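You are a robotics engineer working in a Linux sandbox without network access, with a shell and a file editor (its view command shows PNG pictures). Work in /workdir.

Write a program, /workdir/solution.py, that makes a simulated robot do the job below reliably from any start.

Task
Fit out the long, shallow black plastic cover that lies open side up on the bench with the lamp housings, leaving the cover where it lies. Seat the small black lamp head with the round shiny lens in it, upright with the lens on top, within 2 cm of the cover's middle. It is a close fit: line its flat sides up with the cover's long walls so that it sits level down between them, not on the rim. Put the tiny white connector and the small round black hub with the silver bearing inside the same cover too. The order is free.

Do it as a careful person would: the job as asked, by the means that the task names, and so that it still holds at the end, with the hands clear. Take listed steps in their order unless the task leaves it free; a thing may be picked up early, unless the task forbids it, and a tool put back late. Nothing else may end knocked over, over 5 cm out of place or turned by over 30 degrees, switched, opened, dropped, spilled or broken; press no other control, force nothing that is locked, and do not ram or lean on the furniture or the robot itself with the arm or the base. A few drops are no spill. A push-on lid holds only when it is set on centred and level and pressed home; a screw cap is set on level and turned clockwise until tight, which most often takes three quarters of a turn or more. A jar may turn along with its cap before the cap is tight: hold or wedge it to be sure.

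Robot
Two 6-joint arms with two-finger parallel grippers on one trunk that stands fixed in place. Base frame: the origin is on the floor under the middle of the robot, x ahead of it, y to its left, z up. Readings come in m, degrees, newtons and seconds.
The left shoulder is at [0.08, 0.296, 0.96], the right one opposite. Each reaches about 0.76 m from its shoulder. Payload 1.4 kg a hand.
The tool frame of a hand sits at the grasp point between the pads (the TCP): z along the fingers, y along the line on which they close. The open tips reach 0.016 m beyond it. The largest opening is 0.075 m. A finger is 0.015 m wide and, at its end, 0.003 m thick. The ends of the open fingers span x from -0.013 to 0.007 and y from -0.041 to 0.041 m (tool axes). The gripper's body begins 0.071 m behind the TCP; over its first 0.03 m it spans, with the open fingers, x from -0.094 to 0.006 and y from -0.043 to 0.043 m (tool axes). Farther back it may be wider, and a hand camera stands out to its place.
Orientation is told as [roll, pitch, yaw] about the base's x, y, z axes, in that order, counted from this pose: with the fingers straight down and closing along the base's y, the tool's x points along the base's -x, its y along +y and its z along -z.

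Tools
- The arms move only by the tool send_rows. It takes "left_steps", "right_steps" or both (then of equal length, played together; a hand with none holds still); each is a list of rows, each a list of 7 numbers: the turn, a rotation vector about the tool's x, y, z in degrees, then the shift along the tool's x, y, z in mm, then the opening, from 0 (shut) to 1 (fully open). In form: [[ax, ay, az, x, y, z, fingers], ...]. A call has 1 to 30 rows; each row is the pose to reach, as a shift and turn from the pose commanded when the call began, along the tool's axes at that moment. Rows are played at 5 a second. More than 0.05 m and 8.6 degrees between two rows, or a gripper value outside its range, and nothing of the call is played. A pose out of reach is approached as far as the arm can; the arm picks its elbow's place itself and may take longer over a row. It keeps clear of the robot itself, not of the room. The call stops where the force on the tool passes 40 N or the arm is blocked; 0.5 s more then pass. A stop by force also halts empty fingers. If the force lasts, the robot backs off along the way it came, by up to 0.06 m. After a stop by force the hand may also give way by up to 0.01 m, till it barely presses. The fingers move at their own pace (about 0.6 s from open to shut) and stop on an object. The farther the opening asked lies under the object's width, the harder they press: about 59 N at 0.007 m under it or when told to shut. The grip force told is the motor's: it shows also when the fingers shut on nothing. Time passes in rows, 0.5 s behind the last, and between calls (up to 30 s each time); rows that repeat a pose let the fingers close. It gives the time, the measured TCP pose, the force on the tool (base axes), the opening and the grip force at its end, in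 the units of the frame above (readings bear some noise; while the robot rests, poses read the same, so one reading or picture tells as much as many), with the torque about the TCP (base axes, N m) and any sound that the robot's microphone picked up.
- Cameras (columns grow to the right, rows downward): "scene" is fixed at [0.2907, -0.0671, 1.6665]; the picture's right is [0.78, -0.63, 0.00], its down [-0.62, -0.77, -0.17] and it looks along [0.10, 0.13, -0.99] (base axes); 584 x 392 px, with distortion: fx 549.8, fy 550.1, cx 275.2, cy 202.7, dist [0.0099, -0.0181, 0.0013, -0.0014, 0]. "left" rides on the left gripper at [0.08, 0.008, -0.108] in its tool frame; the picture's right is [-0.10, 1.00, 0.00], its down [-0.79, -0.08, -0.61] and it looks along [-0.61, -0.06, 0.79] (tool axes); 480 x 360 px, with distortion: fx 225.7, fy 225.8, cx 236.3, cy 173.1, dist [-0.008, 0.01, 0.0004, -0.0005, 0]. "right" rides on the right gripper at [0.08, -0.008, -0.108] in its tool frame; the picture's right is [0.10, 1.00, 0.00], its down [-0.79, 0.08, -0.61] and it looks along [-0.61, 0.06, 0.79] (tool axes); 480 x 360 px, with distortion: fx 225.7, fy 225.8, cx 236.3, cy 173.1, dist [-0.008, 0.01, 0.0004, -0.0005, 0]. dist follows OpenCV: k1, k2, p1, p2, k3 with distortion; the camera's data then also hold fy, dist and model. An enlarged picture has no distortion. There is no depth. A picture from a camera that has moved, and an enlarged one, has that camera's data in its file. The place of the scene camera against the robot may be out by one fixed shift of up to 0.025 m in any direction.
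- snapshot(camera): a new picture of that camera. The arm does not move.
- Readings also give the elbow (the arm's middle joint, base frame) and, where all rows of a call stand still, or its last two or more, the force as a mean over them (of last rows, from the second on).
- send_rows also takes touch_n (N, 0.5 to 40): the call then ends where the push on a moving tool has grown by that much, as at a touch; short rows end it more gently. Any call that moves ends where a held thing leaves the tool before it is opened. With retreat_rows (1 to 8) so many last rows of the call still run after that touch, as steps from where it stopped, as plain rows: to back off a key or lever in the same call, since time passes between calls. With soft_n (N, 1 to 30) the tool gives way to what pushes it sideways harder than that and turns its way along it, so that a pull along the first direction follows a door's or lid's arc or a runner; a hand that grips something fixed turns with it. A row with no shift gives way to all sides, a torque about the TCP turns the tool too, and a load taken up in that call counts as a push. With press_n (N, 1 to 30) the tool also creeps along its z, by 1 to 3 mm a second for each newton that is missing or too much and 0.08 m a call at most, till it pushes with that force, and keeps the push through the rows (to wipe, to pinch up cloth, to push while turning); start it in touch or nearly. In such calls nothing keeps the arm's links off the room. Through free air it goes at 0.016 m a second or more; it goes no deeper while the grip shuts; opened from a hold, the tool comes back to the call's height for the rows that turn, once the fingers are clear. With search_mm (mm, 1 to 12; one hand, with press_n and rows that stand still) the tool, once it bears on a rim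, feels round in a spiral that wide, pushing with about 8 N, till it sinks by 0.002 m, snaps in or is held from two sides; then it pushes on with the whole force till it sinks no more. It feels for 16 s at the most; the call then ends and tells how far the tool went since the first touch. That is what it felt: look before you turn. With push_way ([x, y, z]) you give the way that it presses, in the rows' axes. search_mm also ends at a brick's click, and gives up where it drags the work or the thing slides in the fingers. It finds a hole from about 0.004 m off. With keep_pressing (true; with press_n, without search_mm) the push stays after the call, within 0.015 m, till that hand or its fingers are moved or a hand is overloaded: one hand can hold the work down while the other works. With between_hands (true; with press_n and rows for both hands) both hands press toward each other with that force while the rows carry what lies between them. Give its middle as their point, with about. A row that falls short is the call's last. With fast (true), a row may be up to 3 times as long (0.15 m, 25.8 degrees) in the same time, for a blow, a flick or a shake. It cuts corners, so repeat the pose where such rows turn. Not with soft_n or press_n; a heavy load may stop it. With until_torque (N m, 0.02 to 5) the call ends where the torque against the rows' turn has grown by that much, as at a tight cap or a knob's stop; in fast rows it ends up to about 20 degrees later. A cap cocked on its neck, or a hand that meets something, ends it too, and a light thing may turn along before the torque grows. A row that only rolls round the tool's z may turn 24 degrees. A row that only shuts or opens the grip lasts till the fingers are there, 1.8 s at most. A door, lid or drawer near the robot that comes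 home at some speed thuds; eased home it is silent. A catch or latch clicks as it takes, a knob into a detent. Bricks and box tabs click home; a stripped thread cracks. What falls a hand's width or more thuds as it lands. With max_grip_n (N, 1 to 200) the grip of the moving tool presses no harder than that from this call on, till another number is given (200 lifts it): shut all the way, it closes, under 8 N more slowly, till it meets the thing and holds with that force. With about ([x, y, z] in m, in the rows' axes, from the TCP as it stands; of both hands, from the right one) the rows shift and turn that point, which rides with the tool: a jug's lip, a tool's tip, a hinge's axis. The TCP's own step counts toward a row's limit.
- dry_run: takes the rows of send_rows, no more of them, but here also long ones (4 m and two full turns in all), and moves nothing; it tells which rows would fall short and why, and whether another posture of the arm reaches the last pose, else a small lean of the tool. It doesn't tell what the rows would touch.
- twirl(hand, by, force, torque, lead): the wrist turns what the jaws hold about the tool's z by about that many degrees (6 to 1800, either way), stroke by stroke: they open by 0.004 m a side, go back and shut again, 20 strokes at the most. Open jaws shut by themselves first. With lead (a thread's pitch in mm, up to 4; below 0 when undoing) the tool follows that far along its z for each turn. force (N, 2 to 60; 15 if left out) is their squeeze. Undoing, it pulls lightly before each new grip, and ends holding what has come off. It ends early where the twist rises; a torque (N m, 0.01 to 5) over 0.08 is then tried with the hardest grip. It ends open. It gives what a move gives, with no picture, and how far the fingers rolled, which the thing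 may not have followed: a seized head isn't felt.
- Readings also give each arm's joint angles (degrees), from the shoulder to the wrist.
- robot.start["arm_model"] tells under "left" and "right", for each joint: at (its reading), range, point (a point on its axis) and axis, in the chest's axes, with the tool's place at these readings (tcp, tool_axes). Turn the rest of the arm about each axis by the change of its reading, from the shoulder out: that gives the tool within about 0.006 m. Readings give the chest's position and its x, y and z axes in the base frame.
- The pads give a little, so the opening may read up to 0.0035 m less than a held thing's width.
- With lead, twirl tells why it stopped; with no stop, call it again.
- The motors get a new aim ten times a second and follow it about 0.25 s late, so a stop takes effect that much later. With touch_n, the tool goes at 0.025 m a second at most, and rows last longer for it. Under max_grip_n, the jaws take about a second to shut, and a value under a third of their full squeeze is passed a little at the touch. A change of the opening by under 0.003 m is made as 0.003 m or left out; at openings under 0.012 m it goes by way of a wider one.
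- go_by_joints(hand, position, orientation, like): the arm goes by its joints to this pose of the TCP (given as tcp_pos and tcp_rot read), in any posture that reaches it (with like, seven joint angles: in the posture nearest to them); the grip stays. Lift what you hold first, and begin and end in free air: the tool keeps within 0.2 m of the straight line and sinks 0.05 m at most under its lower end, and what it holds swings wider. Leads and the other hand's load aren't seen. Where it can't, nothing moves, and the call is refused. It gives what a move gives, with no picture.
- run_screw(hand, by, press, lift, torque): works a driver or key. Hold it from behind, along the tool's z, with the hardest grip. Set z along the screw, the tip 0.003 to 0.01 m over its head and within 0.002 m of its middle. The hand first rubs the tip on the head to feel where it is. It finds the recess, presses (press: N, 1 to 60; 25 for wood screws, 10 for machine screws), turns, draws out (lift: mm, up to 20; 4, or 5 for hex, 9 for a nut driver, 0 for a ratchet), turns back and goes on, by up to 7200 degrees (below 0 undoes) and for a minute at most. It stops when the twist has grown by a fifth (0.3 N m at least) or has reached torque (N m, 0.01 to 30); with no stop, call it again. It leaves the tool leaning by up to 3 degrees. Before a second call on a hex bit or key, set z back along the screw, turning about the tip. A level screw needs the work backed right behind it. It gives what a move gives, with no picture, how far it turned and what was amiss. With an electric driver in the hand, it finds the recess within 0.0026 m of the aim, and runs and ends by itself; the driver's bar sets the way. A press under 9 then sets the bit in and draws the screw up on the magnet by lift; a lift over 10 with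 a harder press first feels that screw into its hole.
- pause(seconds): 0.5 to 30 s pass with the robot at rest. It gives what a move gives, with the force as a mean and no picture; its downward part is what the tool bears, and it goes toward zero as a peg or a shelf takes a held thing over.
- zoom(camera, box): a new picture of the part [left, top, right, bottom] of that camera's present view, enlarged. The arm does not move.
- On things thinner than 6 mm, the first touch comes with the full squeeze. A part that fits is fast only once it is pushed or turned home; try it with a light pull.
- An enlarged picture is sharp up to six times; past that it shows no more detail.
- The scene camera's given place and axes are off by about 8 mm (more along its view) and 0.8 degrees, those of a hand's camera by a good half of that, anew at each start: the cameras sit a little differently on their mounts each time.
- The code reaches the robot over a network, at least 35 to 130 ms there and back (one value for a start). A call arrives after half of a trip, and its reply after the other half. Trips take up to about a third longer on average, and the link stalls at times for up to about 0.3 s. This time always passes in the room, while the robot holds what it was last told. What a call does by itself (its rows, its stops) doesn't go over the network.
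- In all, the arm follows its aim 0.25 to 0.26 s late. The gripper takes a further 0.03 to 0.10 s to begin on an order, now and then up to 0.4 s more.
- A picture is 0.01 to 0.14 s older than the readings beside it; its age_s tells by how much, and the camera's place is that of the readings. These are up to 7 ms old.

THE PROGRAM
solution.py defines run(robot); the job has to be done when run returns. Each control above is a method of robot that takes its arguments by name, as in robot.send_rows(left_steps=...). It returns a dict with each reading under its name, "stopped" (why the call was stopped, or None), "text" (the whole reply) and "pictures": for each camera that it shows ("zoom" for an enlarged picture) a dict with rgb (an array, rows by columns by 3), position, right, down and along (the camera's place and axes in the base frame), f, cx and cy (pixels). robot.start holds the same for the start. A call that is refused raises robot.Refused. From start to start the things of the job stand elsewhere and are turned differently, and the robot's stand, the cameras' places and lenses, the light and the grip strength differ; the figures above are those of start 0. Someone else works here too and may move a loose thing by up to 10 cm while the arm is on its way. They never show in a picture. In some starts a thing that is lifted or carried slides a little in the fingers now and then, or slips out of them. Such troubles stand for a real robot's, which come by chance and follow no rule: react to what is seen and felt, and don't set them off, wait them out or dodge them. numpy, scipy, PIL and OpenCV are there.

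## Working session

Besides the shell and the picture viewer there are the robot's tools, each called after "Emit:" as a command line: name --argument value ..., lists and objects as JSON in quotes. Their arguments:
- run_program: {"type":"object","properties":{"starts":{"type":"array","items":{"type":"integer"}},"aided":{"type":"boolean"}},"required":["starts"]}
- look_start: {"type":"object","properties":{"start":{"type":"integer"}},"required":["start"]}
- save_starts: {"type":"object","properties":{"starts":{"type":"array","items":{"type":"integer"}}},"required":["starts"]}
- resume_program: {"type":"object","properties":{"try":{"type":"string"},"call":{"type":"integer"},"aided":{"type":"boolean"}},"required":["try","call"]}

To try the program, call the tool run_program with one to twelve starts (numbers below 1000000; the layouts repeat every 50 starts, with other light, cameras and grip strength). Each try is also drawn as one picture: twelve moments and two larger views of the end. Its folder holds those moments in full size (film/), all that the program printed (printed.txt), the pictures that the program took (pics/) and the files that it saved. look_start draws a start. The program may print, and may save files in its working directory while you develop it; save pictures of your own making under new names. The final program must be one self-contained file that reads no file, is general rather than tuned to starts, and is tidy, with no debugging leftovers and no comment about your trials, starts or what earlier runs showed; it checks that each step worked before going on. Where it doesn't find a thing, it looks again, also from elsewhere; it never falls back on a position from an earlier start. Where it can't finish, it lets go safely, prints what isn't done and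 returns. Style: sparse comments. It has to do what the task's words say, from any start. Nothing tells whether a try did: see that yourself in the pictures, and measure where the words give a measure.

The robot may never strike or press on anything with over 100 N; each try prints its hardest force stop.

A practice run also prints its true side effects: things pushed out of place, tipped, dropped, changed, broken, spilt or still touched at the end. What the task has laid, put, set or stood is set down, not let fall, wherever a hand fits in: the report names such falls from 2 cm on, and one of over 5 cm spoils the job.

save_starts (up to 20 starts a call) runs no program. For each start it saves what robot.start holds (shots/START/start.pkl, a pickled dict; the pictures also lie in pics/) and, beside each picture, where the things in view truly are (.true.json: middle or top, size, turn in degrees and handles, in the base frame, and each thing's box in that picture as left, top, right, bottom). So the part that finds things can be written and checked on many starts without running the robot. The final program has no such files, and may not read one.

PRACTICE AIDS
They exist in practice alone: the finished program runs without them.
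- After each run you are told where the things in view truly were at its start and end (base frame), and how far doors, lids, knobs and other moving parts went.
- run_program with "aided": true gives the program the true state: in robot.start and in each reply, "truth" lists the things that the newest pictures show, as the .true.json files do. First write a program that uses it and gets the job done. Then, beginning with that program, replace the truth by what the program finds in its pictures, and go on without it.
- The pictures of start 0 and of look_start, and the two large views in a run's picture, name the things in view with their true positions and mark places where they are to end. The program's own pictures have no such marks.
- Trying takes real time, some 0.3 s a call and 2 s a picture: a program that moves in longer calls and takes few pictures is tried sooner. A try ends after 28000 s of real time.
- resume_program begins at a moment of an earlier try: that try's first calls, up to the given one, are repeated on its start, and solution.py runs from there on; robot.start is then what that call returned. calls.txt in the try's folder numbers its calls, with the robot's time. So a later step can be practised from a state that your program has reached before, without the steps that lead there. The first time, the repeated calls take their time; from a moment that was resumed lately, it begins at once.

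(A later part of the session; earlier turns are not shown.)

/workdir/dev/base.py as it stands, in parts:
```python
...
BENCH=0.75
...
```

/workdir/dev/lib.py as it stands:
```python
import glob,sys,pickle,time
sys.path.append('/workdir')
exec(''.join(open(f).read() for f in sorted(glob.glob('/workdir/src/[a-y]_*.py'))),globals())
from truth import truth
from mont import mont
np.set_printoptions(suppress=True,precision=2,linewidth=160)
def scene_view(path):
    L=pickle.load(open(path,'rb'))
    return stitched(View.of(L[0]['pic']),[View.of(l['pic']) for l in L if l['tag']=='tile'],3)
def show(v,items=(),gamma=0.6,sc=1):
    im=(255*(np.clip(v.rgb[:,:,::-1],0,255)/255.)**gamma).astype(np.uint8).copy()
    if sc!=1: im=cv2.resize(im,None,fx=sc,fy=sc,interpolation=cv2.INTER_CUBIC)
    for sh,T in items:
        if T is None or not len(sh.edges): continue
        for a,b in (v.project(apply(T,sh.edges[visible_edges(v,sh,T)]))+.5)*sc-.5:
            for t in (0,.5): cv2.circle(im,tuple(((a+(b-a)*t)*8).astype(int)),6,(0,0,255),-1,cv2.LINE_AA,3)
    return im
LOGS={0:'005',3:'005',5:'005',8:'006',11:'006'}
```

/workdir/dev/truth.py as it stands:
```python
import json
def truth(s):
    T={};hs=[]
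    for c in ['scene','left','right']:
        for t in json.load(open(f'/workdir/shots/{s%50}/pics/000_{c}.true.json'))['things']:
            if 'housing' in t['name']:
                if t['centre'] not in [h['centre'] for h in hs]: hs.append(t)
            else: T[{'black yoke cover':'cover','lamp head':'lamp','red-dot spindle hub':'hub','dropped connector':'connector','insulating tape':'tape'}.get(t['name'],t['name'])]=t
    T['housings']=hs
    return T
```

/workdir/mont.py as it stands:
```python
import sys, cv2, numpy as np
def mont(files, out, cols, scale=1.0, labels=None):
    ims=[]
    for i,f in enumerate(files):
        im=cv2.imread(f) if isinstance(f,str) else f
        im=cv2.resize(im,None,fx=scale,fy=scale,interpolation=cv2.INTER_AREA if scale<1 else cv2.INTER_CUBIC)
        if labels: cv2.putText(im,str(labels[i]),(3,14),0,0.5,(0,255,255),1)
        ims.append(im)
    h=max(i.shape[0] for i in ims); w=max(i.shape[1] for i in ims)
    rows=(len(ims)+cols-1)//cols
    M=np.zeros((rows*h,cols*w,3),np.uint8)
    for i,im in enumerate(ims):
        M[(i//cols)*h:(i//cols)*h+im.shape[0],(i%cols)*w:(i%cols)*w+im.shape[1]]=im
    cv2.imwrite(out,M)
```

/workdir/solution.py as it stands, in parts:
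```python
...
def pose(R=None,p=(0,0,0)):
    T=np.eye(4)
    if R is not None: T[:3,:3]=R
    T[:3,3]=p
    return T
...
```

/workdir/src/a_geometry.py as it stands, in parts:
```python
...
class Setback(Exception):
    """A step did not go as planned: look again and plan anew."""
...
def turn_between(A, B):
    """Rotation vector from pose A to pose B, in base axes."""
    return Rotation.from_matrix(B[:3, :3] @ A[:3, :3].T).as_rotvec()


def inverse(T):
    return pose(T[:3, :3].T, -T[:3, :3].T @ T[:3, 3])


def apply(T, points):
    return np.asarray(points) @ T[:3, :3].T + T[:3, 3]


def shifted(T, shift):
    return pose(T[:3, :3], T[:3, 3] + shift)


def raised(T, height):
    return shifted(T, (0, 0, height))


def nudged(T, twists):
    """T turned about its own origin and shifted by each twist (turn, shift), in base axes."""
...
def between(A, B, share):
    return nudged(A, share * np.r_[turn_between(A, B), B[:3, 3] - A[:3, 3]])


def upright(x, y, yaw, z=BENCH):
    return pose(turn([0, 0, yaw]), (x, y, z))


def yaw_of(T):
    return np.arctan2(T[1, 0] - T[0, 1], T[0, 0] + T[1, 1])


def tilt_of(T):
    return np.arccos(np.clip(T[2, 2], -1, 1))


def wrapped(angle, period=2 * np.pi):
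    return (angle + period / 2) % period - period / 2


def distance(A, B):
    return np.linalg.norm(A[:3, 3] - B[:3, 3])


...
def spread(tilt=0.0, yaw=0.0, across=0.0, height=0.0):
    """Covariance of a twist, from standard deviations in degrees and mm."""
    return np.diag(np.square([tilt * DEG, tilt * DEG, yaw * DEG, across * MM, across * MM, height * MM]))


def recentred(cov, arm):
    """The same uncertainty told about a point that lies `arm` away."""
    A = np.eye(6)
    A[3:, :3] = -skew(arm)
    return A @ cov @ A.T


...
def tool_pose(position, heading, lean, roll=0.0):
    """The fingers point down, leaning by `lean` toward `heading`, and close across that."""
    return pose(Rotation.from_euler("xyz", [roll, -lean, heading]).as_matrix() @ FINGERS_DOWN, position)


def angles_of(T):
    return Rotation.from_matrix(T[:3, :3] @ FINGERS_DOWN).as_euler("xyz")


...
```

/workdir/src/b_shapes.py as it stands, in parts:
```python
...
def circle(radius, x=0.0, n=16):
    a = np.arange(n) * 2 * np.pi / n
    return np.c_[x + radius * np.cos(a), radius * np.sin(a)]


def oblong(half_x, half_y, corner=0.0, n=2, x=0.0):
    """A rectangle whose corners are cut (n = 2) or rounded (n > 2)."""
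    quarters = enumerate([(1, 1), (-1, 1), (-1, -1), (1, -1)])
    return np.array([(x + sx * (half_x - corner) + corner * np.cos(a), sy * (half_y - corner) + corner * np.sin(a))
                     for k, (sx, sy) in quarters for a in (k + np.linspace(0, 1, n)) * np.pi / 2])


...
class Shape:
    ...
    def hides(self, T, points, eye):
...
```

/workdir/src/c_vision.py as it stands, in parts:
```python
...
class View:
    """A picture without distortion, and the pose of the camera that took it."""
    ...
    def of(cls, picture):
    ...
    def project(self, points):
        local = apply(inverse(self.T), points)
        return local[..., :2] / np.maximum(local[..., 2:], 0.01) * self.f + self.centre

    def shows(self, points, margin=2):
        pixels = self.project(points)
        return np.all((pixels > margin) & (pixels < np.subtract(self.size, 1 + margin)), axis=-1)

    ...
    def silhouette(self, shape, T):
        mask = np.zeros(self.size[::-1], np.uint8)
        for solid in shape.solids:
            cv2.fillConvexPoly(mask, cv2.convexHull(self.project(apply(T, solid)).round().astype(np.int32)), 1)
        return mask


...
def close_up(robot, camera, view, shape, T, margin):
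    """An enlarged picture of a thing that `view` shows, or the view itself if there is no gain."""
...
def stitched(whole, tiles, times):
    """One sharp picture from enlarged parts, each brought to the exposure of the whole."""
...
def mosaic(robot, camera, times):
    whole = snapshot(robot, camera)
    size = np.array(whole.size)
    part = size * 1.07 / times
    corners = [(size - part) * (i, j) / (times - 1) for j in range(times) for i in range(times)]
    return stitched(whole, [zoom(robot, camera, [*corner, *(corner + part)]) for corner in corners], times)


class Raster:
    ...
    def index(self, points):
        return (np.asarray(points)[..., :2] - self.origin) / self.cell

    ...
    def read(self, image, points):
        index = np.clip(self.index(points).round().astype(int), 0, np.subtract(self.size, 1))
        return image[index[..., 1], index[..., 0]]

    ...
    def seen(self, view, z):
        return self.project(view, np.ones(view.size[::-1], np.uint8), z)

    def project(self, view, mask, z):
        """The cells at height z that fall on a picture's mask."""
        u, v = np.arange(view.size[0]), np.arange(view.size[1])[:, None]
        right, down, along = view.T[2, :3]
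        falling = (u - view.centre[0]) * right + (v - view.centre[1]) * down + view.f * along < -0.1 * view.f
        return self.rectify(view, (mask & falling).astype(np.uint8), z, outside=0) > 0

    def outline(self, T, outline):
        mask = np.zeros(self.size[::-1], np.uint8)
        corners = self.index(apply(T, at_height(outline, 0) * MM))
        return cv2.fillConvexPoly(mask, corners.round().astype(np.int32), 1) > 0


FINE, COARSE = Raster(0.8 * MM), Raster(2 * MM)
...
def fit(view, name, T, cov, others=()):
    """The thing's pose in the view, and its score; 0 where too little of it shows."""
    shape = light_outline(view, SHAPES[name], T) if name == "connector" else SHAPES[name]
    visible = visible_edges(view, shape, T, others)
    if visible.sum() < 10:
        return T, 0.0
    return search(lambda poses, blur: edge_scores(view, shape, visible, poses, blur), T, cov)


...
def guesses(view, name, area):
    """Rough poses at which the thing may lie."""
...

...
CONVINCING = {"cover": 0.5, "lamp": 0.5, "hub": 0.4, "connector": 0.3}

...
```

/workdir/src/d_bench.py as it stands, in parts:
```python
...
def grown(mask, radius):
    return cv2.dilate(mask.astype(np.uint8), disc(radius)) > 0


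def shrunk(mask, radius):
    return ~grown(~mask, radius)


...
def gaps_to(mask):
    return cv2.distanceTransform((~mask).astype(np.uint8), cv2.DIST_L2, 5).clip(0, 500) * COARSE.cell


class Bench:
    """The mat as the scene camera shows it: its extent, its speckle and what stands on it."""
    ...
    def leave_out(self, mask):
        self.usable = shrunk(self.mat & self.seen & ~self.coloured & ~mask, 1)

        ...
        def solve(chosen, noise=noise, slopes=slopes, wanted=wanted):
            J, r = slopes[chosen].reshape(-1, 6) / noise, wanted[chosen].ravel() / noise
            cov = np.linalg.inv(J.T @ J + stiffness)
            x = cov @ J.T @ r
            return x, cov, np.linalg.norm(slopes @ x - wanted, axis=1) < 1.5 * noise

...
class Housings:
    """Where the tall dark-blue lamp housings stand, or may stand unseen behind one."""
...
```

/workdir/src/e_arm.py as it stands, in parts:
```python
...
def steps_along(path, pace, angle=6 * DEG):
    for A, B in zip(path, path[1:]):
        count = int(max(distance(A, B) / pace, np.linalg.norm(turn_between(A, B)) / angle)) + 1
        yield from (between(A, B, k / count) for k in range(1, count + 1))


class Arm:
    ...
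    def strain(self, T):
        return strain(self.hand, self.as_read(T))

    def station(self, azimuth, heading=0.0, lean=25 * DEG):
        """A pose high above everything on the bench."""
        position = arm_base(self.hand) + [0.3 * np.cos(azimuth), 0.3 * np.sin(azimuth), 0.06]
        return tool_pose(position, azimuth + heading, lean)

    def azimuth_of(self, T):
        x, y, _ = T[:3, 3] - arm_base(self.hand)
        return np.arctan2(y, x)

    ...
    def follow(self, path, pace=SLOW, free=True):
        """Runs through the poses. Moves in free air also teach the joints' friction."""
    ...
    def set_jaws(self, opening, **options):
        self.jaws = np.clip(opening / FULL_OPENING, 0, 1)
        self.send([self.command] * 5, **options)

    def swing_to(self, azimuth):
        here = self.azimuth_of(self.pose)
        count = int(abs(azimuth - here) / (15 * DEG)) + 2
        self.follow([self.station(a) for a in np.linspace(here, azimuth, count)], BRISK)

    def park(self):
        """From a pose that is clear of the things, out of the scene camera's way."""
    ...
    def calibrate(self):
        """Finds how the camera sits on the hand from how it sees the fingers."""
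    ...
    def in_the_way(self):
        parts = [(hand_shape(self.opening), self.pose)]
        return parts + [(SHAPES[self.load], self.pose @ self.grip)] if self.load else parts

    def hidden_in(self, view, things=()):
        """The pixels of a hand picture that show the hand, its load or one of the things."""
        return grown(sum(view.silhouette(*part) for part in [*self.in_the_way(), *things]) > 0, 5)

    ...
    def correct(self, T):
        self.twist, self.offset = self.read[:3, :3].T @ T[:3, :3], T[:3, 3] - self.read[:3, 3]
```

```bash
cd /workdir; python - <<'E'
p='src/c_vision.py';s=open(p).read()
s=s[:s.index('\n\nROUGHLY =')]+'\n\n'
open(p,'w').write(s)
E
cat > src/f_scene.py <<'E'
# ---------------------------------------------------------------- the scene

PARTS = ("hub", "connector", "lamp")
ROUGHLY = {"cover": spread(yaw=2, across=3), "lamp": spread(yaw=10, across=2),
           "hub": spread(across=2), "connector": spread(yaw=12, across=1.5)}
NEARLY = {"cover": spread(yaw=0.7, across=1.5), "lamp": spread(yaw=2, across=2),
          "hub": spread(across=2), "connector": spread(yaw=3, across=1.5, height=1.5)}
CONVINCING = {"cover": 0.5, "lamp": 0.5, "hub": 0.42, "connector": 0.42}
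TAKEN_UP = {"hub": 20 * MM, "connector": 7 * MM}


class Scene:
    """What lies where, in the scene camera's map."""

    def __init__(self, robot):
        self.robot, self.things, self.housings = robot, {}, Housings()
        self.bench = self.camera_rise = None

    def shapes(self, but=None):
        return [(SHAPES[name], T) for name, T in self.things.items() if name != but]

    def in_cover(self, T):
        return inverse(self.things["cover"]) @ T

    def is_inside(self, T):
        return "cover" in self.things and np.all(abs(self.in_cover(T)[:2, 3]) < (95 * MM, 30 * MM))

    def is_done(self, name):
        if name not in self.things or not self.is_inside(self.things[name]):
            return False
        T = self.in_cover(self.things[name])
        x, y, z = abs(T[:3, 3])
        if name == "lamp":
            square = abs(wrapped(yaw_of(T), np.pi / 2)) < 10 * DEG
            return x < 15 * MM and y < 6 * MM and z < 9 * MM and tilt_of(T) < 6 * DEG and square
        return z < 15 * MM and (self.is_done("lamp") or x > 31 * MM + TAKEN_UP[name])

    def find(self, view, name):
        """Looks for the thing all over the bench."""
        others = self.shapes(but=name)
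        area = grown(self.bench.mat, 35 if name == "cover" else 15) & COARSE.seen(view, BENCH)
        for other in set(PARTS) & set(self.things) - {name, "connector"}:
            if name != "cover":
                area &= ~COARSE.project(view, view.silhouette(SHAPES[other], self.things[other]) > 0, BENCH + 5 * MM)
        found = []
        for T in guesses(view, name, area):
            T = raised(T, FLOOR * (name != "cover" and self.is_inside(T)))
            ray = np.r_[0, 0, 0, T[:3, 3] - view.eye] * 0.02 * (self.camera_rise is None and name == "cover")
            found.append(fit(view, name, T, ROUGHLY[name] + np.outer(ray, ray), others))
        T, score = max(found, key=lambda item: item[1], default=(None, 0.0))
        return T if score > CONVINCING[name] else None

    def survey(self):
        view = mosaic(self.robot, "scene", 3)
        if self.camera_rise is None:
            # The cover's known size tells how high the camera truly hangs.
            self.bench = Bench(view)
            cover = self.find(view, "cover")
            self.camera_rise = 0.0 if cover is None else BENCH - cover[2, 3]
            if cover is not None:
                self.things["cover"] = raised(cover, self.camera_rise)
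        view.T = raised(view.T, self.camera_rise)
        self.bench = Bench(view)
        for name in ("cover", "lamp", "hub", "connector"):
            self.update(view, name)
        covered = sum((view.silhouette(*part) for part in self.shapes()), np.zeros(view.size[::-1], np.uint8))
        self.bench.leave_out(grown(COARSE.project(view, covered > 0, BENCH), 2))
        self.housings.add(view, self.bench, covered > 0)

    def update(self, view, name):
        if name in self.things:
            T, score = fit(view, name, self.things[name], NEARLY[name], self.shapes(but=name))
            if score > CONVINCING[name] + 0.05:
                self.things[name] = T
                return
        T = self.find(view, name)
        if T is not None:
            self.things[name] = T
        elif name in self.things and not (name in TAKEN_UP and self.is_done(name) and self.is_screened(view, name)):
            del self.things[name]

    def is_screened(self, view, name):
        corners = apply(self.things[name], SHAPES[name].solids[-1])
        hidden = [shape.hides(T, corners, view.eye) for shape, T in self.shapes(but=name)]
        return np.any(hidden) or not view.shows(corners).all()


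E
cat > src/g_plan.py <<'E'
# ---------------------------------------------------------------- planning

Grip = namedtuple("Grip", "tips top width opening release force")
GRIPS = {"lamp": Grip(25 * MM, 56 * MM, 56 * MM, 75 * MM, 72 * MM, 40),
         "hub": Grip(10 * MM, 29 * MM, 31 * MM, 52 * MM, 42 * MM, 30),
         "connector": Grip(0.0, 6 * MM, 12 * MM, 32 * MM, 22 * MM, 20)}
Plan = namedtuple("Plan", "cost arm name hold onto spot via height")
FINGERTIP = np.array([6, 0, 16]) * MM
HOVER, OVER_RIM, OVER_LAMP = 100 * MM, 38 * MM, 74 * MM
FOOTPRINTS = {"lamp": [(oblong(28, 28, 4), 56 * MM)], "hub": [(circle(20), 8 * MM), (circle(15), 29 * MM)],
              "connector": [(oblong(9, 6), 6 * MM)]}
SPOTS = {"lamp": [(0, 0)], "hub": [(66, 0)], "connector": [(62, 0), (80, 0), (45, 0), (43, 14), (43, -14)]}


def hand_balls(opening):
    """Balls (x, y, z, radius) in the tool frame that fill the fingers, the gripper and the camera."""
    finger = [(3, 1.5, 13, 2), (-6, 2, 12, 2), (2, 3, 0, 4), (-12, 3, 0, 4), (0, 5, -14, 6), (-22, 5, -14, 6),
              (-2, 8, -32, 9), (-40, 8, -32, 9), (-6, 12, -52, 13), (-35, 12, -52, 13), (-65, 12, -52, 13)]
    body = [(x, y, -92, 26) for x in (-20, -70) for y in (-40, 0, 40)]
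    body += [(-44, 0, -130, 45), (-44, 0, -180, 62), (80, 0, -108, 22), (45, 0, -118, 20)]
    return np.array([(x, side * (y + opening / MM / 2), z, r) for x, y, z, r in finger for side in (-1, 1)] + body) * MM


def backed_off(arm, T, height):
    """Straight up until the fingers are clear, then also toward the shoulder."""
    azimuth, back = arm.azimuth_of(T), 0.5 * max(0.0, height - 45 * MM)
    return shifted(T, (-back * np.cos(azimuth), -back * np.sin(azimuth), height))


def grasp(name, T, heading, lean):
    tool = tool_pose(T[:3, 3], heading, lean)
    tip = np.array([-3 * MM * np.cos(heading), -3 * MM * np.sin(heading), GRIPS[name].tips])
    return shifted(tool, tip - tool[:3, :3] @ FINGERTIP)


def crowding(gap):
    return np.inf if gap < 1 * MM else 2 * (3 * MM / gap) ** 2


class Planner:
    """Picks the hand, the grasp, the spot and the way for one part."""

    def __init__(self, scene, name):
        self.scene, self.name, self.grip = scene, name, GRIPS[name]
        cover = scene.things["cover"]
        walls = COARSE.outline(cover, oblong(99, 34, 20, 4)) & ~COARSE.outline(cover, oblong(96, 31, 17, 4))
        masks = [(walls, RIM), (grown(scene.housings.mask, 8), 0.21), (scene.bench.coloured, 21 * MM)]
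        masks += [(COARSE.outline(T, outline), top + T[2, 3] - BENCH) for other, T in scene.things.items()
                  if other not in (name, "cover") for outline, top in FOOTPRINTS[other]]
        self.gaps = np.dstack([gaps_to(mask) for mask, _ in masks])
        self.tops = BENCH + np.array([top for _, top in masks])
        self.corners = np.insert(np.concatenate(SHAPES[name].solids), 3, 0, axis=1)

    def gap(self, balls, poses, walls=True):
        points = np.array([apply(T, balls[:, :3]) for T in poses])
        across, above = COARSE.read(self.gaps, points), points[..., 2:] - self.tops
        gaps = np.where(across > 0, np.hypot(across, np.maximum(above, 0)), above)[..., 1 - walls:].min(-1)
        gaps = np.where(balls[:, 3] > 15 * MM, np.minimum(gaps, points[..., 2] - BENCH), gaps)
        return (gaps - balls[:, 3]).min()

    def effort(self, arm, tool, opening):
        """The cost of bringing the hand to a pose and away from it."""
        way = [backed_off(arm, tool, height) for height in (0, 15 * MM, 45 * MM, HOVER)]
        hardest = arm.strain(tool)
        if hardest > 1.1:
            return np.inf
        way += [between(way[-1], arm.station(arm.azimuth_of(tool)), share) for share in (0.25, 0.5)]
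        hardest = max(hardest, arm.strain(way[2]) - 0.2)
        camera = tool @ arm.mount
        rays = np.array([(u, v, 1) for u in np.linspace(-0.9, 0.9, 7) for v in (-0.7, -0.5, -0.3)]) @ camera[:3, :3].T
        ground = camera[:3, 3] + rays * (BENCH - camera[2, 3]) / np.minimum(rays[:, 2:], -0.01)
        blind = max(0.0, 1 - 2 * COARSE.read(self.scene.bench.usable, ground).mean())
        return 2 * hardest**2 + crowding(self.gap(hand_balls(opening), way)) + blind**2

    def headings(self, arm, T, square):
        if square:
            return yaw_of(T) + np.arange(4) * np.pi / 2
        return arm.azimuth_of(T) + np.arange(-75, 76, 15) * DEG

    def pickups(self, arm, lean):
        T = self.scene.things[self.name]
        for k, heading in enumerate(self.headings(arm, T, self.name != "hub")):
            tool = grasp(self.name, T, heading, lean)
            endwise = self.name == "connector" and k % 2
            yield self.effort(arm, tool, self.grip.opening) + 1.5 * endwise, tool

    def seats(self):
        """Places in the cover, each with its cost."""
        for x, y in SPOTS[self.name]:
            for end in {np.sign(x), -np.sign(x)}:
                yield 0.3 * (0 < x < 50) + 0.3 * bool(y), self.scene.things["cover"] @ upright(end * x * MM, y * MM, 0, FLOOR)

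    def stopovers(self, arms):
        """Free places on the mat from which the cover is easier to reach."""
        inland, found = shrunk(self.scene.bench.mat, 20), []
        for x in np.arange(0.34, 0.56, 0.03):
            for y in np.arange(-0.12, 0.2, 0.03):
                T = upright(x, y, 0)
                if COARSE.read(inland, T[:3, 3]) and distance(T, self.scene.things[self.name]) > 0.06:
                    hard = sum(arm.strain(grasp(self.name, T, arm.azimuth_of(T), 30 * DEG)) ** 2 for arm in arms)
                    near = crowding((self.gap(self.corners, [T]) - 15 * MM) / 5)
                    found.append((np.inf if self.scene.is_inside(T) else hard + near + distance(T, self.scene.things["cover"]), T))
        return sorted(found, key=lambda item: item[0])[:6]

    def landings(self, arm, lean, places, hold_of):
        for cost, T in places:
            for heading in self.headings(arm, T, self.name == "lamp"):
                tool = grasp(self.name, T, heading, lean)
                effort = self.effort(arm, tool, self.grip.release)
                if np.isfinite(effort):
                    yield cost + effort + crowding(self.gap(self.corners, [tool @ hold_of], walls=False)), tool

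    def way(self, arm, start, end, hold):
        """The cheapest way of carrying the part: its cost, a pose on the way, and the height."""
        sideways = np.cross(end[:3, 3] - start[:3, 3], (0, 0, 1)) / (distance(start, end) + 1e-6)
        balls, options = hand_balls(self.grip.width), []
        for height in (OVER_RIM, OVER_LAMP):
            ends = [raised(T, BENCH + height - (T @ inverse(hold))[2, 3]) for T in (start, end)]
            for share, offset in [(0.5, 0)] + [(s, o) for s in (0.2, 0.5, 0.8) for o in (-0.12, -0.06, 0.06, 0.12)]:
                via = shifted(between(*ends, share), offset * sideways)
                tools = list(steps_along([ends[0], via, ends[1]], 20 * MM, 15 * DEG))
                loads = [T @ inverse(hold) for T in tools]
                gap = min(self.gap(balls, tools), self.gap(self.corners, loads))
                off_mat = 1 - COARSE.read(self.scene.bench.mat, [T[:3, 3] for T in loads]).mean()
                cost = crowding(gap / 2) + arm.strain(via) ** 2 + 3 * abs(offset) + 3 * off_mat + 2.5 * (height > OVER_RIM)
                options.append((cost, via @ inverse(hold), height))
        return min(options, key=lambda item: item[0])

    def best(self, arms, places, onto):
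        thing, pairs = self.scene.things[self.name], []
        for arm in arms:
            for lean in np.arange(10, 56, 5) * DEG:
                effort, start = min(self.pickups(arm, lean), key=lambda item: item[0])
                if np.isfinite(effort):
                    ends = sorted(self.landings(arm, lean, places, inverse(start) @ thing), key=lambda item: item[0])
                    pairs += [(effort + cost + ((lean / DEG - 22) / 22) ** 2, arm, start, end) for cost, end in ends[:2]]
        plans = []
        for cost, arm, start, end in sorted(pairs, key=lambda item: item[0])[:6]:
            if not plans or cost < min(plan.cost for plan in plans) - 0.4:
                hold = inverse(thing) @ start
                toil, via, height = self.way(arm, start, end, hold)
                spot = end @ inverse(hold)
                plans.append(Plan(cost + toil, arm, self.name, hold, onto, self.scene.in_cover(spot) if onto else spot, via, height))
        return min((plan for plan in plans if np.isfinite(plan.cost)), key=lambda plan: plan.cost, default=None)


def next_plan(scene, arms, names):
    """The first part that is easy to bring in; else the least hard step, perhaps only a stopover."""
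    plans = []
    for name in names:
        planner = Planner(scene, name)
        plan = planner.best(arms, list(planner.seats()), "cover")
        if plan is None or plan.cost > 5:
            relay = planner.best(arms, planner.stopovers(arms), None)
            plans += [relay._replace(cost=relay.cost + 3)] if relay else []
        plans += [plan] if plan else []
        if plans and min(plan.cost for plan in plans) < 6:
            break
    return min(plans, key=lambda plan: plan.cost, default=None)


E
cat > dev/t3.py <<'E'
from lib import *
class Rb: pass
def fake(s):
    TR=truth(s);r=Rb();r.start=pickle.load(open(f'../shots/{s}/start.pkl','rb'))
    sc=Scene(r);w=View.of(r.start['pictures']['scene']);v=stitched(w,[],3)
    b=Bench(v);sc.bench=b
    for n in('cover','lamp','hub','connector'): sc.things[n]=upright(*TR[n]['centre'][:2],TR[n]['yaw']*DEG)
    b.coloured=COARSE.outline(upright(*TR['tape']['centre'][:2],0),circle(35)) if 'tape' in TR else b.coloured&False
    for h in TR['housings']: sc.housings.blue|=COARSE.outline(upright(*h['centre'][:2],h['yaw']*DEG),oblong(h['size'][0]*500,h['size'][1]*500))
    b.usable=b.mat
    return sc,[Arm(r,'left'),Arm(r,'right')]
if __name__=='__main__':
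  for s in [int(a) for a in sys.argv[1:]] or range(40):
    sc,arms=fake(s);o='%2d'%s;t0=time.time()
    for k in range(6):
        todo=[n for n in PARTS if not sc.is_done(n)]
        if not todo: break
        p=next_plan(sc,arms,todo)
        if p is None: o+=' | NONE '+str(todo);break
        G=sc.things[p.name]@p.hold
        sc.things[p.name]=sc.things['cover']@p.spot if p.onto else p.spot
        E=sc.things[p.name]@p.hold
        o+=' | %s %s %.1f L%d s%.1f/%.1f %s%s'%(p.name[:3],p.arm.hand[0],p.cost,round(-angles_of(G)[1]/DEG),p.arm.strain(G),p.arm.strain(E),np.round(p.spot[:2,3]*1000).astype(int) if p.onto else 'RELAY',' HIGH' if p.height>OVER_RIM else '')
    print(o,'t%.0f'%(time.time()-t0),flush=True)
E
cd dev; timeout 560 python t3.py
```

```text
 0 | hub l 0.8 L30 s0.0/0.1 [66  0] | con r 3.2 L45 s0.3/0.6 [-45   0] | lam l 1.9 L45 s0.0/0.2 [0 0] t3
 1 | hub l 1.6 L40 s0.0/0.3 [-66   0] | con r 4.0 L35 s0.0/0.3 [45  0] | lam r 0.9 L30 s0.0/0.0 [0 0] t3
 2 | hub l 1.7 L40 s0.0/0.0 [66  0] | con r 0.6 L20 s0.4/0.0 [-62   0] | lam r 0.8 L30 s0.0/0.0 [0 0] t5
 3 | hub l 1.1 L35 s0.0/0.0 [-66   0] | con r 0.3 L20 s0.0/0.0 [62  0] | lam r 0.6 L20 s0.0/0.0 [0 0] t4
 4 | hub l 4.2 L40 s0.0/0.3 [66  0] HIGH | con r 2.2 L30 s0.0/0.0 [-62   0] | lam r 0.6 L20 s0.0/0.0 [0 0] t5
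 5 | hub l 2.4 L45 s0.0/0.3 [66  0] | con r 1.1 L25 s0.5/0.0 [-62   0] | lam r 1.0 L35 s0.0/0.2 [0 0] t3
 6 | hub l 1.4 L35 s0.3/0.0 [66  0] | con l 2.8 L35 s0.0/0.0 [-62   0] | lam l 0.5 L25 s0.0/0.0 [0 0] t2
 7 | hub l 1.1 L35 s0.0/0.2 [66  0] | con l 1.0 L35 s0.0/0.3 [-62   0] | lam r 0.8 L30 s0.0/0.2 [0 0] t4
 8 | hub r 0.8 L30 s0.2/0.0 [-66   0] | con r 2.7 L35 s0.0/0.0 [62  0] | lam r 0.9 L20 s0.0/0.0 [0 0] t3
 9 | hub l 0.8 L30 s0.0/0.2 [-66   0] | con r 2.1 L30 s0.0/0.0 [62  0] | lam r 0.6 L25 s0.0/0.0 [0 0] t5
10 | hub l 1.7 L35 s0.0/0.0 [66  0] | con r 0.5 L20 s0.0/0.0 [-62   0] | lam r 0.7 L25 s0.1/0.0 [0 0] t5
11 | hub l 0.6 L25 s0.0/0.1 [66  0] | con r 1.6 L25 s0.0/0.0 [-62   0] | lam r 0.8 L30 s0.0/0.0 [0 0] t6
12 | hub l 0.5 L25 s0.0/0.0 [-66   0] | con r 1.4 L25 s0.0/0.0 [62  0] | lam l 1.1 L30 s0.0/0.0 [0 0] t6
13 | hub l 3.5 L30 s0.0/0.0 RELAY | hub r 1.4 L25 s0.0/0.0 [66  0] | con r 2.5 L40 s0.0/0.5 [-45   0] | lam r 1.7 L40 s0.0/0.1 [0 0] t5
14 | hub l 0.6 L20 s0.0/0.0 [66  0] | con r 1.2 L35 s0.3/0.3 [-62   0] | lam r 1.0 L35 s0.0/0.0 [0 0] t5
15 | hub r 4.5 L50 s0.9/0.1 [66  0] | con r 0.5 L25 s0.0/0.0 [-62   0] | lam l 1.3 L40 s0.0/0.0 [0 0] t4
16 | hub l 2.1 L40 s0.0/0.6 [-66   0] | con r 1.3 L25 s0.0/0.2 [62  0] | lam r 1.5 L40 s0.0/0.3 [0 0] t4
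17 | hub l 1.4 L40 s0.0/0.0 [-66   0] | con r 0.4 L20 s0.0/0.0 [62  0] | lam r 0.5 L20 s0.0/0.1 [0 0] t5
18 | hub r 0.6 L25 s0.0/0.0 [-66   0] | con r 0.5 L25 s0.0/0.2 [62  0] | lam r 0.7 L25 s0.0/0.0 [0 0] t5
19 | hub l 1.1 L35 s0.0/0.0 [66  0] | con r 1.4 L20 s0.7/0.2 [-62   0] | lam r 0.6 L30 s0.0/0.1 [0 0] t4
20 | hub r 0.8 L30 s0.1/0.0 [-66   0] | con r 2.0 L40 s0.0/0.4 [45  0] | lam r 1.0 L35 s0.0/0.2 [0 0] t3
21 | hub l 0.7 L30 s0.0/0.0 [66  0] | con r 1.5 L30 s0.0/0.0 [-62   0] | lam r 0.8 L30 s0.0/0.1 [0 0] t4
22 | hub l 0.9 L30 s0.0/0.0 [-66   0] | con l 0.5 L20 s0.2/0.0 [62  0] | lam l 0.5 L20 s0.0/0.0 [0 0] t7
23 | hub l 1.0 L35 s0.0/0.0 [-66   0] | con l 2.3 L20 s0.0/0.7 [43 14] | lam l 0.9 L30 s0.0/0.0 [0 0] t6
24 | hub l 0.8 L25 s0.2/0.0 [-66   0] | con r 1.4 L25 s0.0/0.1 [62  0] | lam l 1.1 L25 s0.0/0.0 [0 0] t7
25 | hub l 1.5 L40 s0.0/0.2 [66  0] | con r 1.7 L40 s0.0/0.1 [-62   0] | lam r 0.9 L30 s0.0/0.0 [0 0] t3
26 | hub r 0.8 L30 s0.0/0.0 [66  0] | con r 1.4 L30 s0.0/0.0 [-62   0] | lam r 0.4 L20 s0.0/0.0 [0 0] t3
27 | hub l 0.9 L25 s0.0/0.0 [-66   0] | con r 0.7 L25 s0.0/0.0 [45  0] | lam r 0.6 L25 s0.1/0.0 [0 0] t5
28 | hub r 0.8 L30 s0.2/0.0 [66  0] | con r 0.5 L20 s0.0/0.0 [-62   0] | lam r 0.5 L25 s0.0/0.2 [0 0] t5
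29 | hub l 1.7 L35 s0.0/0.3 [66  0] | con r 4.8 L30 s0.2/0.0 RELAY | con l 2.3 L45 s0.0/0.2 [-62   0] | lam r 1.1 L35 s0.0/0.3 [0 0] t7
30 | hub l 1.0 L25 s0.0/0.1 [66  0] | con r 1.1 L30 s0.5/0.0 [-62   0] | lam r 0.6 L25 s0.0/0.0 [0 0] t4
31 | hub l 1.2 L35 s0.0/0.3 [66  0] | con l 4.8 L40 s0.0/0.0 RELAY | con l 3.4 L20 s0.0/0.0 RELAY | con l 3.5 L20 s0.0/0.0 RELAY | con l 3.4 L20 s0.0/0.0 RELAY | con l 3.5 L20 s0.0/0.0 RELAY t17
32 | hub l 3.9 L25 s0.0/0.0 RELAY | hub r 1.1 L35 s0.0/0.0 [-66   0] | con r 3.5 L20 s0.0/0.0 RELAY | con r 3.4 L20 s0.0/0.0 RELAY | con r 3.4 L20 s0.0/0.0 RELAY | con r 3.4 L20 s0.0/0.0 RELAY t20
33 | hub l 0.8 L25 s0.0/0.2 [-66   0] | con r 1.1 L30 s0.0/0.0 [62  0] | lam r 0.8 L30 s0.0/0.0 [0 0] t7
34 | hub l 0.6 L20 s0.0/0.0 [-66   0] | con r 0.9 L25 s0.0/0.0 [62  0] | lam r 1.2 L25 s0.0/0.3 [0 0] t7
35 | hub r 1.7 L40 s0.4/0.0 [66  0] | con r 2.3 L35 s0.8/0.0 [-45   0] | lam r 0.8 L25 s0.0/0.1 [0 0] t4
36 | hub l 2.8 L30 s0.0/0.0 [66  0] | con l 0.6 L25 s0.0/0.0 [-62   0] | lam l 0.5 L20 s0.0/0.0 [0 0] t7
37 | hub l 0.6 L25 s0.0/0.1 [66  0] | con l 3.9 L40 s0.3/0.8 [-45   0] | lam l 1.2 L35 s0.0/0.2 [0 0] t3
38 | hub l 0.5 L20 s0.0/0.0 [-66   0] | con l 0.9 L20 s0.0/0.2 [45  0] | lam l 0.7 L25 s0.0/0.0 [0 0] t6
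39 | hub l 0.8 L25 s0.0/0.0 [66  0] | con l 2.1 L35 s0.0/0.0 [-62   0] | lam r 0.6 L30 s0.0/0.0 [0 0] t6
```

```bash
cd /workdir; python - <<'E'
p='src/g_plan.py';s=open(p).read()
s=s.replace('''SPOTS = {"lamp": [(0, 0)], "hub": [(66, 0)], "connector": [(62, 0), (80, 0), (45, 0), (43, 14), (43, -14)]}
''','''# Spots on one half of the cover's floor: x, y and height in mm, and how much is against each.
SPOTS = {"lamp": [(0, 0, 0, 0), (7, 0, 0, 0.4)], "hub": [(69, 0, 0, 0)],
         "connector": [(62, 0, 0, 0), (80, 0, 0, 0.2), (46, 0, 0, 0.4), (43, 13, 9, 1), (43, -13, 9, 1)]}
''')
s=s.replace('''        for x, y in SPOTS[self.name]:
            for end in {np.sign(x), -np.sign(x)}:
                yield 0.3 * (0 < x < 50) + 0.3 * bool(y), self.scene.things["cover"] @ upright(end * x * MM, y * MM, 0, FLOOR)
''','''        cover = self.scene.things["cover"]
        return [(cost, cover @ upright(end * MM, y * MM, 0, FLOOR + z * MM))
                for x, y, z, cost in SPOTS[self.name] for end in {x, -x}]
''')
s=s.replace("list(planner.seats())","planner.seats()")
s=s.replace('def next_plan(scene, arms, names):','def next_plan(scene, arms, names, relayed):').replace("if plan is None or plan.cost > 5:","if name not in relayed and (plan is None or plan.cost > 5):")
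open(p,'w').write(s)
p='dev/t3.py';s=open(p).read()
s=s.replace("t0=time.time()\n","t0=time.time();rel=set()\n").replace("next_plan(sc,arms,todo)","next_plan(sc,arms,todo,rel)").replace("        G=sc","        if not p.onto: rel.add(p.name)\n        G=sc")
open(p,'w').write(s)
E
cd dev; timeout 560 python t3.py 0 1 4 13 20 23 29 31 32 35 37
```

```text
 0 | hub l 0.9 L30 s0.0/0.0 [69  0] | con r 3.3 L45 s0.3/0.6 [-46   0] | lam r 1.9 L45 s0.0/0.3 [0 0] t4
 1 | hub l 2.2 L40 s0.0/0.3 [-69   0] | con r 4.1 L35 s0.0/0.3 [46  0] | lam r 0.9 L30 s0.0/0.0 [0 0] t4
 4 | hub l 4.8 L40 s0.0/0.3 [69  0] HIGH | con r 2.2 L30 s0.0/0.0 [-62   0] | lam r 0.6 L20 s0.0/0.0 [0 0] t6
13 | hub l 3.5 L30 s0.0/0.0 RELAY | hub r 1.5 L25 s0.0/0.0 [69  0] | con r 2.6 L40 s0.0/0.5 [-46   0] | lam r 1.7 L40 s0.0/0.1 [0 0] t7
20 | hub r 0.9 L30 s0.1/0.0 [-69   0] | con r 2.1 L40 s0.0/0.5 [46  0] | lam r 1.0 L35 s0.0/0.2 [0 0] t4
23 | hub l 1.2 L35 s0.0/0.0 [-69   0] | con l 2.6 L30 s0.6/0.0 [62  0] | lam l 0.5 L30 s0.0/0.0 [0 0] t6
29 | hub l 2.5 L35 s0.0/0.2 [69  0] | con r 4.8 L30 s0.2/0.0 RELAY | con l 2.3 L45 s0.0/0.2 [-62   0] | lam r 1.1 L35 s0.0/0.3 [0 0] t10
31 | hub l 1.1 L35 s0.0/0.1 [69  0] | con l 4.8 L40 s0.0/0.0 RELAY | lam l 3.1 L50 s0.0/0.5 [0 0] | con l 13.1 L40 s0.0/0.3 [43 13] HIGH t9
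32 | hub l 3.9 L25 s0.0/0.0 RELAY | hub r 1.1 L35 s0.0/0.0 [-69   0] | con r 3.5 L20 s0.0/0.0 RELAY | lam r 2.7 L50 s0.0/0.1 [0 0] | con r 27.5 L40 s0.0/0.1 [-43  13] HIGH t13
35 | hub r 1.8 L40 s0.4/0.2 [-69   0] | con r 1.1 L15 s0.6/0.0 [62  0] | lam r 0.6 L25 s0.0/0.1 [0 0] t4
37 | hub l 0.6 L25 s0.0/0.0 [69  0] | con l 4.2 L40 s0.3/0.8 [-46   0] | lam l 1.2 L35 s0.0/0.2 [0 0] t4
```

```bash
cd /workdir; cat > src/h_job.py <<'E'
# ---------------------------------------------------------------- the job

class Errand:
    """One part taken by one hand to one place."""

    def __init__(self, scene, plan):
        self.scene, self.plan, self.arm, self.name = scene, plan, plan.arm, plan.name
        self.grip, self.origin = GRIPS[plan.name], None

    def look(self, landmark=None):
        """Corrects the hand's pose, the load's seat in it and the landmark's place from one picture."""
        if self.arm.load and self.arm.opening < self.grip.width - 7 * MM:
            self.arm.load = None
            raise Setback(f"the {self.name} is not in the hand")
        view = self.arm.look(self.scene.bench, self.scene.shapes())
        if landmark and not self.sight(view, landmark):
            raise Setback(f"the {landmark} is not where it was")
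        if self.arm.load:
            self.check_load(view)

    def sight(self, view, name, own=None):
        T, own = self.scene.things[name], NEARLY[name] if own is None else own
        both = own + recentred(view.doubt, T[:3, 3] - view.eye)
        near = view if name == "cover" else close_up(self.arm.robot, self.arm.hand, view, SHAPES[name], T, 20 * MM)
        seen, score = fit(near, name, T, both, self.arm.in_the_way() + self.scene.shapes(but=name))
        if score < CONVINCING[name]:
            return False
        # The surprise is shared between the thing and the camera, by how unsure each was.
        surprise = np.r_[turn_between(T, seen), seen[:3, 3] - T[:3, 3]]
        self.scene.things[name] = nudged(T, own @ np.linalg.solve(both, surprise))
        view.T = self.scene.things[name] @ inverse(seen) @ view.T
        self.arm.correct(view.T @ inverse(self.arm.mount))
        return True

    def check_load(self, view):
        arm, T = self.arm, self.arm.pose @ self.arm.grip
        axes = np.kron(np.eye(2), arm.pose[:3, :3])
        sliding = axes @ np.diag(np.square([0.3 * DEG, 3 * DEG, 0.3 * DEG, 2.5 * MM, 0.7 * MM, 2.5 * MM])) @ axes.T
        near = close_up(arm.robot, arm.hand, view, SHAPES[self.name], T, 10 * MM)
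        seen, score = fit(near, self.name, T, sliding, arm.in_the_way()[:1])
        if score > CONVINCING[self.name]:
            arm.grip = inverse(arm.pose) @ seen

    def steer(self, goal, landmark, within):
        """Moves to a goal that each look may change, until the hand is there."""
        for _ in range(5):
            self.arm.follow([goal()])
            self.look(landmark)
            miss = goal()[:3, 3] - self.arm.pose[:3, 3]
            askew = np.linalg.norm(turn_between(goal(), self.arm.pose))
            if np.hypot(*miss[:2]) < within and abs(miss[2]) < 4 * MM and askew < within / MM * DEG:
                return
        if np.hypot(*miss[:2]) > 2 * within or abs(miss[2]) > 8 * MM:
            raise Setback(f"the {self.arm.hand} hand does not get to its place")

    def sink(self, goal, landmark):
        """Lowers the hand to a goal at which it rests on something. Tells how far above it stays."""
        for push in (2 * MM, 5 * MM):
            self.arm.follow([raised(goal(), -push)], GENTLE, free=False)
            self.look(landmark)
            short = self.arm.pose[2, 3] - goal()[2, 3]
            if short < 1.5 * MM:
                break
        return short

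    def pick_up(self):
        arm, name = self.arm, self.name

        def goal(height=0.0):
            return lambda: backed_off(arm, self.scene.things[name] @ self.plan.hold, height)

        arm.swing_to(arm.azimuth_of(goal()()))
        arm.set_jaws(self.grip.opening)
        self.look()
        arm.follow([goal(HOVER)()], BRISK)
        self.look(name)
        self.steer(goal(self.grip.top - self.grip.tips + 14 * MM), name, 2.5 * MM)
        if self.grip.tips:
            self.steer(goal(), name, 2.5 * MM)
        elif self.sink(goal(), name) > 4 * MM:
            raise Setback(f"the fingers do not get down to the {name}")
        arm.set_jaws(0, max_grip_n=self.grip.force)
        arm.load, arm.grip = name, inverse(arm.pose) @ self.scene.things[name]
        arm.grip[1, 3] = 0
        self.origin = self.scene.things.pop(name)
        self.look()

    def at_height(self, T, height):
        return raised(T, BENCH + height - T[2, 3])

    def carry(self, start, end):
        """Lifts the load clear and brings it over the end, watching it on the way."""
        path = [self.at_height(T, self.plan.height) for T in (start, self.plan.via, end)]
        for T in [path[0], *steps_along(path, 70 * MM, 35 * DEG)]:
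            self.arm.follow([T @ inverse(self.arm.grip)])
            self.look()

    def set_down(self, spot, landmark):
        arm = self.arm

        def goal(height=0.0):
            return lambda: raised(spot(), height) @ inverse(arm.grip)

        self.look(landmark)
        for _ in range(3):
            self.steer(goal(RIM + 5 * MM), landmark, 1.5 * MM)
            arm.follow([goal(9 * MM)()], GENTLE, free=False)
            self.look(landmark)
            if self.sink(goal(), landmark) < 6 * MM:
                return self.let_go()
        raise Setback(f"the {self.name} does not go down into its place")

    def let_go(self):
        arm = self.arm
        self.scene.things[self.name] = arm.pose @ arm.grip
        arm.load = None
        arm.set_jaws(self.grip.release)

    def run(self):
        plan, things = self.plan, self.scene.things

        def spot():
            return things[plan.onto] @ plan.spot if plan.onto else plan.spot

        self.pick_up()
        self.carry(self.origin, spot())
        self.set_down(spot, plan.onto)

    def give_up(self):
        """Takes a part that is still in the hand back to where it came from."""
        try:
            if self.arm.load:
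                self.carry(self.arm.pose @ self.arm.grip, self.origin)
                self.set_down(lambda: self.origin, None)
        except Setback as setback:
            print(setback)
            if self.arm.load:
                self.let_go()

    def withdraw(self):
        arm = self.arm
        if arm.pose[2, 3] < BENCH + 0.1:
            arm.follow([backed_off(arm, arm.pose, height) for height in (45 * MM, 80 * MM)])
        arm.park()


class Job:
    def __init__(self, robot):
        self.scene, self.arms = Scene(robot), [Arm(robot, hand) for hand in SIDE]
        self.relayed = set()

    def left_to_do(self):
        return [name for name in PARTS if not self.scene.is_done(name)]

    def look_round(self, arm, azimuths):
        """Sees the housings, and whatever the scene camera missed, from above the bench."""
        scene = self.scene
        for azimuth in azimuths:
            arm.swing_to(azimuth * DEG * -SIDE[arm.hand])
            view = arm.look(scene.bench, scene.shapes())
            scene.housings.add(view, scene.bench, arm.hidden_in(view, scene.shapes()))
        arm.park()

    def prepare(self):
        for arm in self.arms:
            arm.park()
            arm.calibrate()
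        self.scene.survey()
        for arm in self.arms:
            self.look_round(arm, (10, 40))

    def take_step(self):
        names = [name for name in self.left_to_do() if name in self.scene.things]
        plan = next_plan(self.scene, self.arms, names, self.relayed) if "cover" in self.scene.things else None
        if plan is None:
            return False
        errand = Errand(self.scene, plan)
        try:
            errand.run()
            if not plan.onto:
                self.relayed.add(plan.name)
        except Setback as setback:
            print(setback)
            errand.give_up()
        errand.withdraw()
        self.scene.survey()
        return True


def run(robot):
    job = Job(robot)
    job.prepare()
    for _ in range(7):
        if not job.left_to_do() or not job.take_step():
            break
    print("not done: " + ", ".join(job.left_to_do()) if job.left_to_do() else "done")
E
cat > src/z_debug.py <<'E'


# ================================================================ DEBUG (not in the final program)
import pickle, time, traceback
np.set_printoptions(suppress=True, precision=1, linewidth=200)
_LOG = open("log.txt", "w"); _PICS = []; _STATE = {"t": 0, "truth": {}}
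_NAMES = {'black yoke cover': 'cover', 'lamp head': 'lamp', 'red-dot spindle hub': 'hub', 'dropped connector': 'connector', 'insulating tape': 'tape'}
def log(*a):
    _LOG.write("%6.1f " % _STATE["t"] + " ".join(str(x) for x in a) + "\n"); _LOG.flush()
def ps(T):
    return "%s r%s" % (T[:3, 3] * 1000 - [0, 0, 750], Rotation.from_matrix(T[:3, :3]).as_euler("xyz", degrees=True))
def ts(T):
    return "%s r%s" % (T[:3, 3] * 1000 - [0, 0, 750], np.degrees(angles_of(T)))
def _keep(view, items, label):
    im = (255 * (np.clip(view.rgb[:, :, ::-1], 0, 255) / 255.) ** 0.7).astype(np.uint8).copy()
    _PICS.append(dict(label=label, jpg=cv2.imencode(".jpg", np.clip(view.rgb[:, :, ::-1], 0, 255).astype(np.uint8), [1, 95])[1], f=view.f, centre=view.centre, T=view.T, doubt=view.doubt, times=view.times, items=items))
    return len(_PICS) - 1
class _Robot:
    def __init__(s, r): s._r = r
    def __getattr__(s, n):
        f = getattr(s._r, n)
        if not callable(f) or n == "Refused": return f
        def g(**k):
            r = f(**k)
            _STATE["t"] = r.get("t", _STATE["t"]); _STATE["last"] = r; _STATE["calls"] = _STATE.get("calls", 0) + 1
            for t in r.get("truth", []) or []:
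                if t["name"] in _NAMES: _STATE["truth"][_NAMES[t["name"]]] = t
            if r.get("stopped"): log("STOPPED", r["stopped"])
            if r.get("sound") or r.get("sounds"): log("SOUND", r.get("sound"), r.get("sounds"))
            return r
        return g
def _tr(name):
    t = _STATE["truth"].get(name)
    return "" if t is None else "| true %s yaw %s tilt %s z %s" % (np.array(t["centre"][:2]) * 1000, t["yaw"], t["tilt"], np.array(t["foot_top_z"]) * 1000 - 750)
def _wrap(owner, name, after):
    f = owner[name] if isinstance(owner, dict) else getattr(owner, name)
    def g(*a, **k):
        r = f(*a, **k); after(r, *a, **k); return r
    if isinstance(owner, dict): owner[name] = g
    else: setattr(owner, name, g)
def _after_fit(r, view, name, T, cov, others=()):
    if _STATE.get("finding"):
        _STATE["finding"].append(round(float(r[1]), 2)); return
    k = _keep(view, [(name, T, r[0], cov)], "%s %.2f" % (name, r[1])) if view.times == 1 else -1
    if k >= 0: _PICS[k]["others"] = [(sh.solids, W) for sh, W in others]
    log("   fit #%d %s %.2f %s moved %s %s" % (k, name, r[1], ps(r[0]), (r[0][:3, 3] - T[:3, 3]) * 1000, _tr(name)))
_wrap(globals(), "fit", _after_fit)
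_find = Scene.find
def _dfind(s, view, name, *a, **k):
    _STATE["finding"] = [0]; r = _find(s, view, name, *a, **k)
    log("  find", name, sorted(_STATE["finding"])[::-1][:7], None if r is None else ps(r), _tr(name)); _STATE["finding"] = None
    return r
Scene.find = _dfind
_wrap(globals(), "mosaic", lambda r, *a: log("mosaic #%d" % _keep(r, [], "mosaic")))
_locate = locate
def locate(view, bench, hidden):
    before = view.T; ok = _locate(view, bench, hidden)
    k = -1 if ok else _keep(view, [], "locate failed")
    log("  locate", ok, k, "shift", (view.T[:3, 3] - before[:3, 3]) * 1000, "turn", np.degrees(turn_between(before, view.T)), "sd", np.sqrt(np.diag(view.doubt)) / [DEG, DEG, DEG, MM, MM, MM])
    return ok
def _after_follow(r, arm, path, *a, **k):
    log(" move #%d" % _STATE["calls"], arm.hand[0], ts(path[-1]), "miss", (arm.pose[:3, 3] - path[-1][:3, 3]) * 1000, np.degrees(turn_between(path[-1], arm.pose)), "open %.1f" % (arm.opening * 1000), "F", _STATE["last"].get(arm.hand + "_wrist_force"))
_wrap(Arm, "follow", _after_follow)
_wrap(Arm, "set_jaws", lambda r, arm, o, **k: log(" jaws", o, arm.opening, _STATE["last"].get(arm.hand + "_finger_force")))
_wrap(Arm, "calibrate", lambda r, arm: log("calibrate", arm.hand, r, arm.mount[:3, 3] * 1000))
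_wrap(Errand, "sink", lambda r, *a: log(" sink short %.1f" % (r * 1000)))
_wrap(Errand, "check_load", lambda r, e, v: log("   grip", e.arm.grip[:3, 3] * 1000, "load", ps(e.arm.pose @ e.arm.grip)))
def _after_survey(r, s):
    log("survey", {n: s.is_done(n) for n in PARTS}, "rise", s.camera_rise)
    for n, T in s.things.items(): log("   ", n, ps(T), ps(s.in_cover(T)) if "cover" in s.things else "", _tr(n))
_wrap(Scene, "survey", _after_survey)
def _after_plan(p, scene, arms, *a):
    if p is None: return log("NO PLAN")
    G = scene.things[p.name] @ p.hold
    log("PLAN", p.name, p.arm.hand, "cost %.1f" % p.cost, ts(G), p.onto, p.spot[:3, 3] * 1000, "height", p.height, "via", p.via[:2, 3])
    _STATE.setdefault("maps", []).append(dict(things=dict(scene.things), housings=np.packbits(scene.housings.mask), mat=np.packbits(scene.bench.mat), usable=np.packbits(scene.bench.usable), coloured=np.packbits(scene.bench.coloured)))
_wrap(globals(), "next_plan", _after_plan)
_print = print
def print(*a):
    log("PRINT", *a); _print("%.0f" % _STATE["t"], *a)
_run = run
def run(robot):
    t0 = time.time()
    try:
        _run(_Robot(robot))
    except Exception:
        log(traceback.format_exc()); _print(traceback.format_exc()[-600:])
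    finally:
        log("real", time.time() - t0, "calls", _STATE.get("calls"))
        pickle.dump(dict(pics=_PICS, maps=_STATE.get("maps")), open("log.pkl", "wb"))
E
cat > build.sh <<'E'
#!/bin/bash
cd /workdir
if [ "$1" = final ]; then cat src/[a-y]_*.py > solution.py; else cat src/[a-z]_*.py > solution.py; fi
python -m py_compile solution.py && wc -l solution.py
E
chmod +x build.sh; ./build.sh
```

```text
1378 solution.py
```

Emit:
run_program --starts '[8]' --aided true

```text
start 8: the program ran to its end; ended at 693 s after 857 calls; force stops 0; side effects: none; picture: runs/007_start8/film.png
truly, at the start (base frame, m): lamp head middle [0.344, -0.009, 0.778], turned -144.0 degrees; black yoke cover middle [0.527, -0.082, 0.761], turned 25.0 degrees; dropped connector middle [0.4, -0.048, 0.753], turned -13.0 degrees; red-dot spindle hub middle [0.446, 0.105, 0.761], turned 25.0 degrees; insulating tape middle [0.347, 0.148, 0.759], turned 45.0 degrees; red-dot hub bearing middle [0.446, 0.105, 0.775], slid to 0.0 (shut 0.0, open 0.007); black lamp housing middle [0.678, 0.131, 0.845], turned 31.0 degrees
truly, at the end (base frame, m): lamp head middle [0.344, -0.009, 0.778], turned -144.0 degrees; black yoke cover middle [0.531, -0.081, 0.761], turned 25.0 degrees; dropped connector middle [0.4, -0.048, 0.753], turned -13.0 degrees; red-dot spindle hub middle [0.432, 0.096, 0.761], turned 34.0 degrees; black lamp housing middle [0.595, 0.529, 0.845], turned 55.0 degrees
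truly, parts that move: red-dot hub bearing slides from 0 (shut) to 7 (open) mm: 0 at the start, 0 to 0 on the way, 0 at the end
118 the hub does not go down into its place
228 the hub does not go down into its place
247 the right hand does not get to its place
328 the hub does not go down into its place
430 the hub does not go down into its place
548 the hub does not go down into its place
622 the right hand does not get to its place
682 the hub is not in the hand
692 not done: hub, connector, lamp
```

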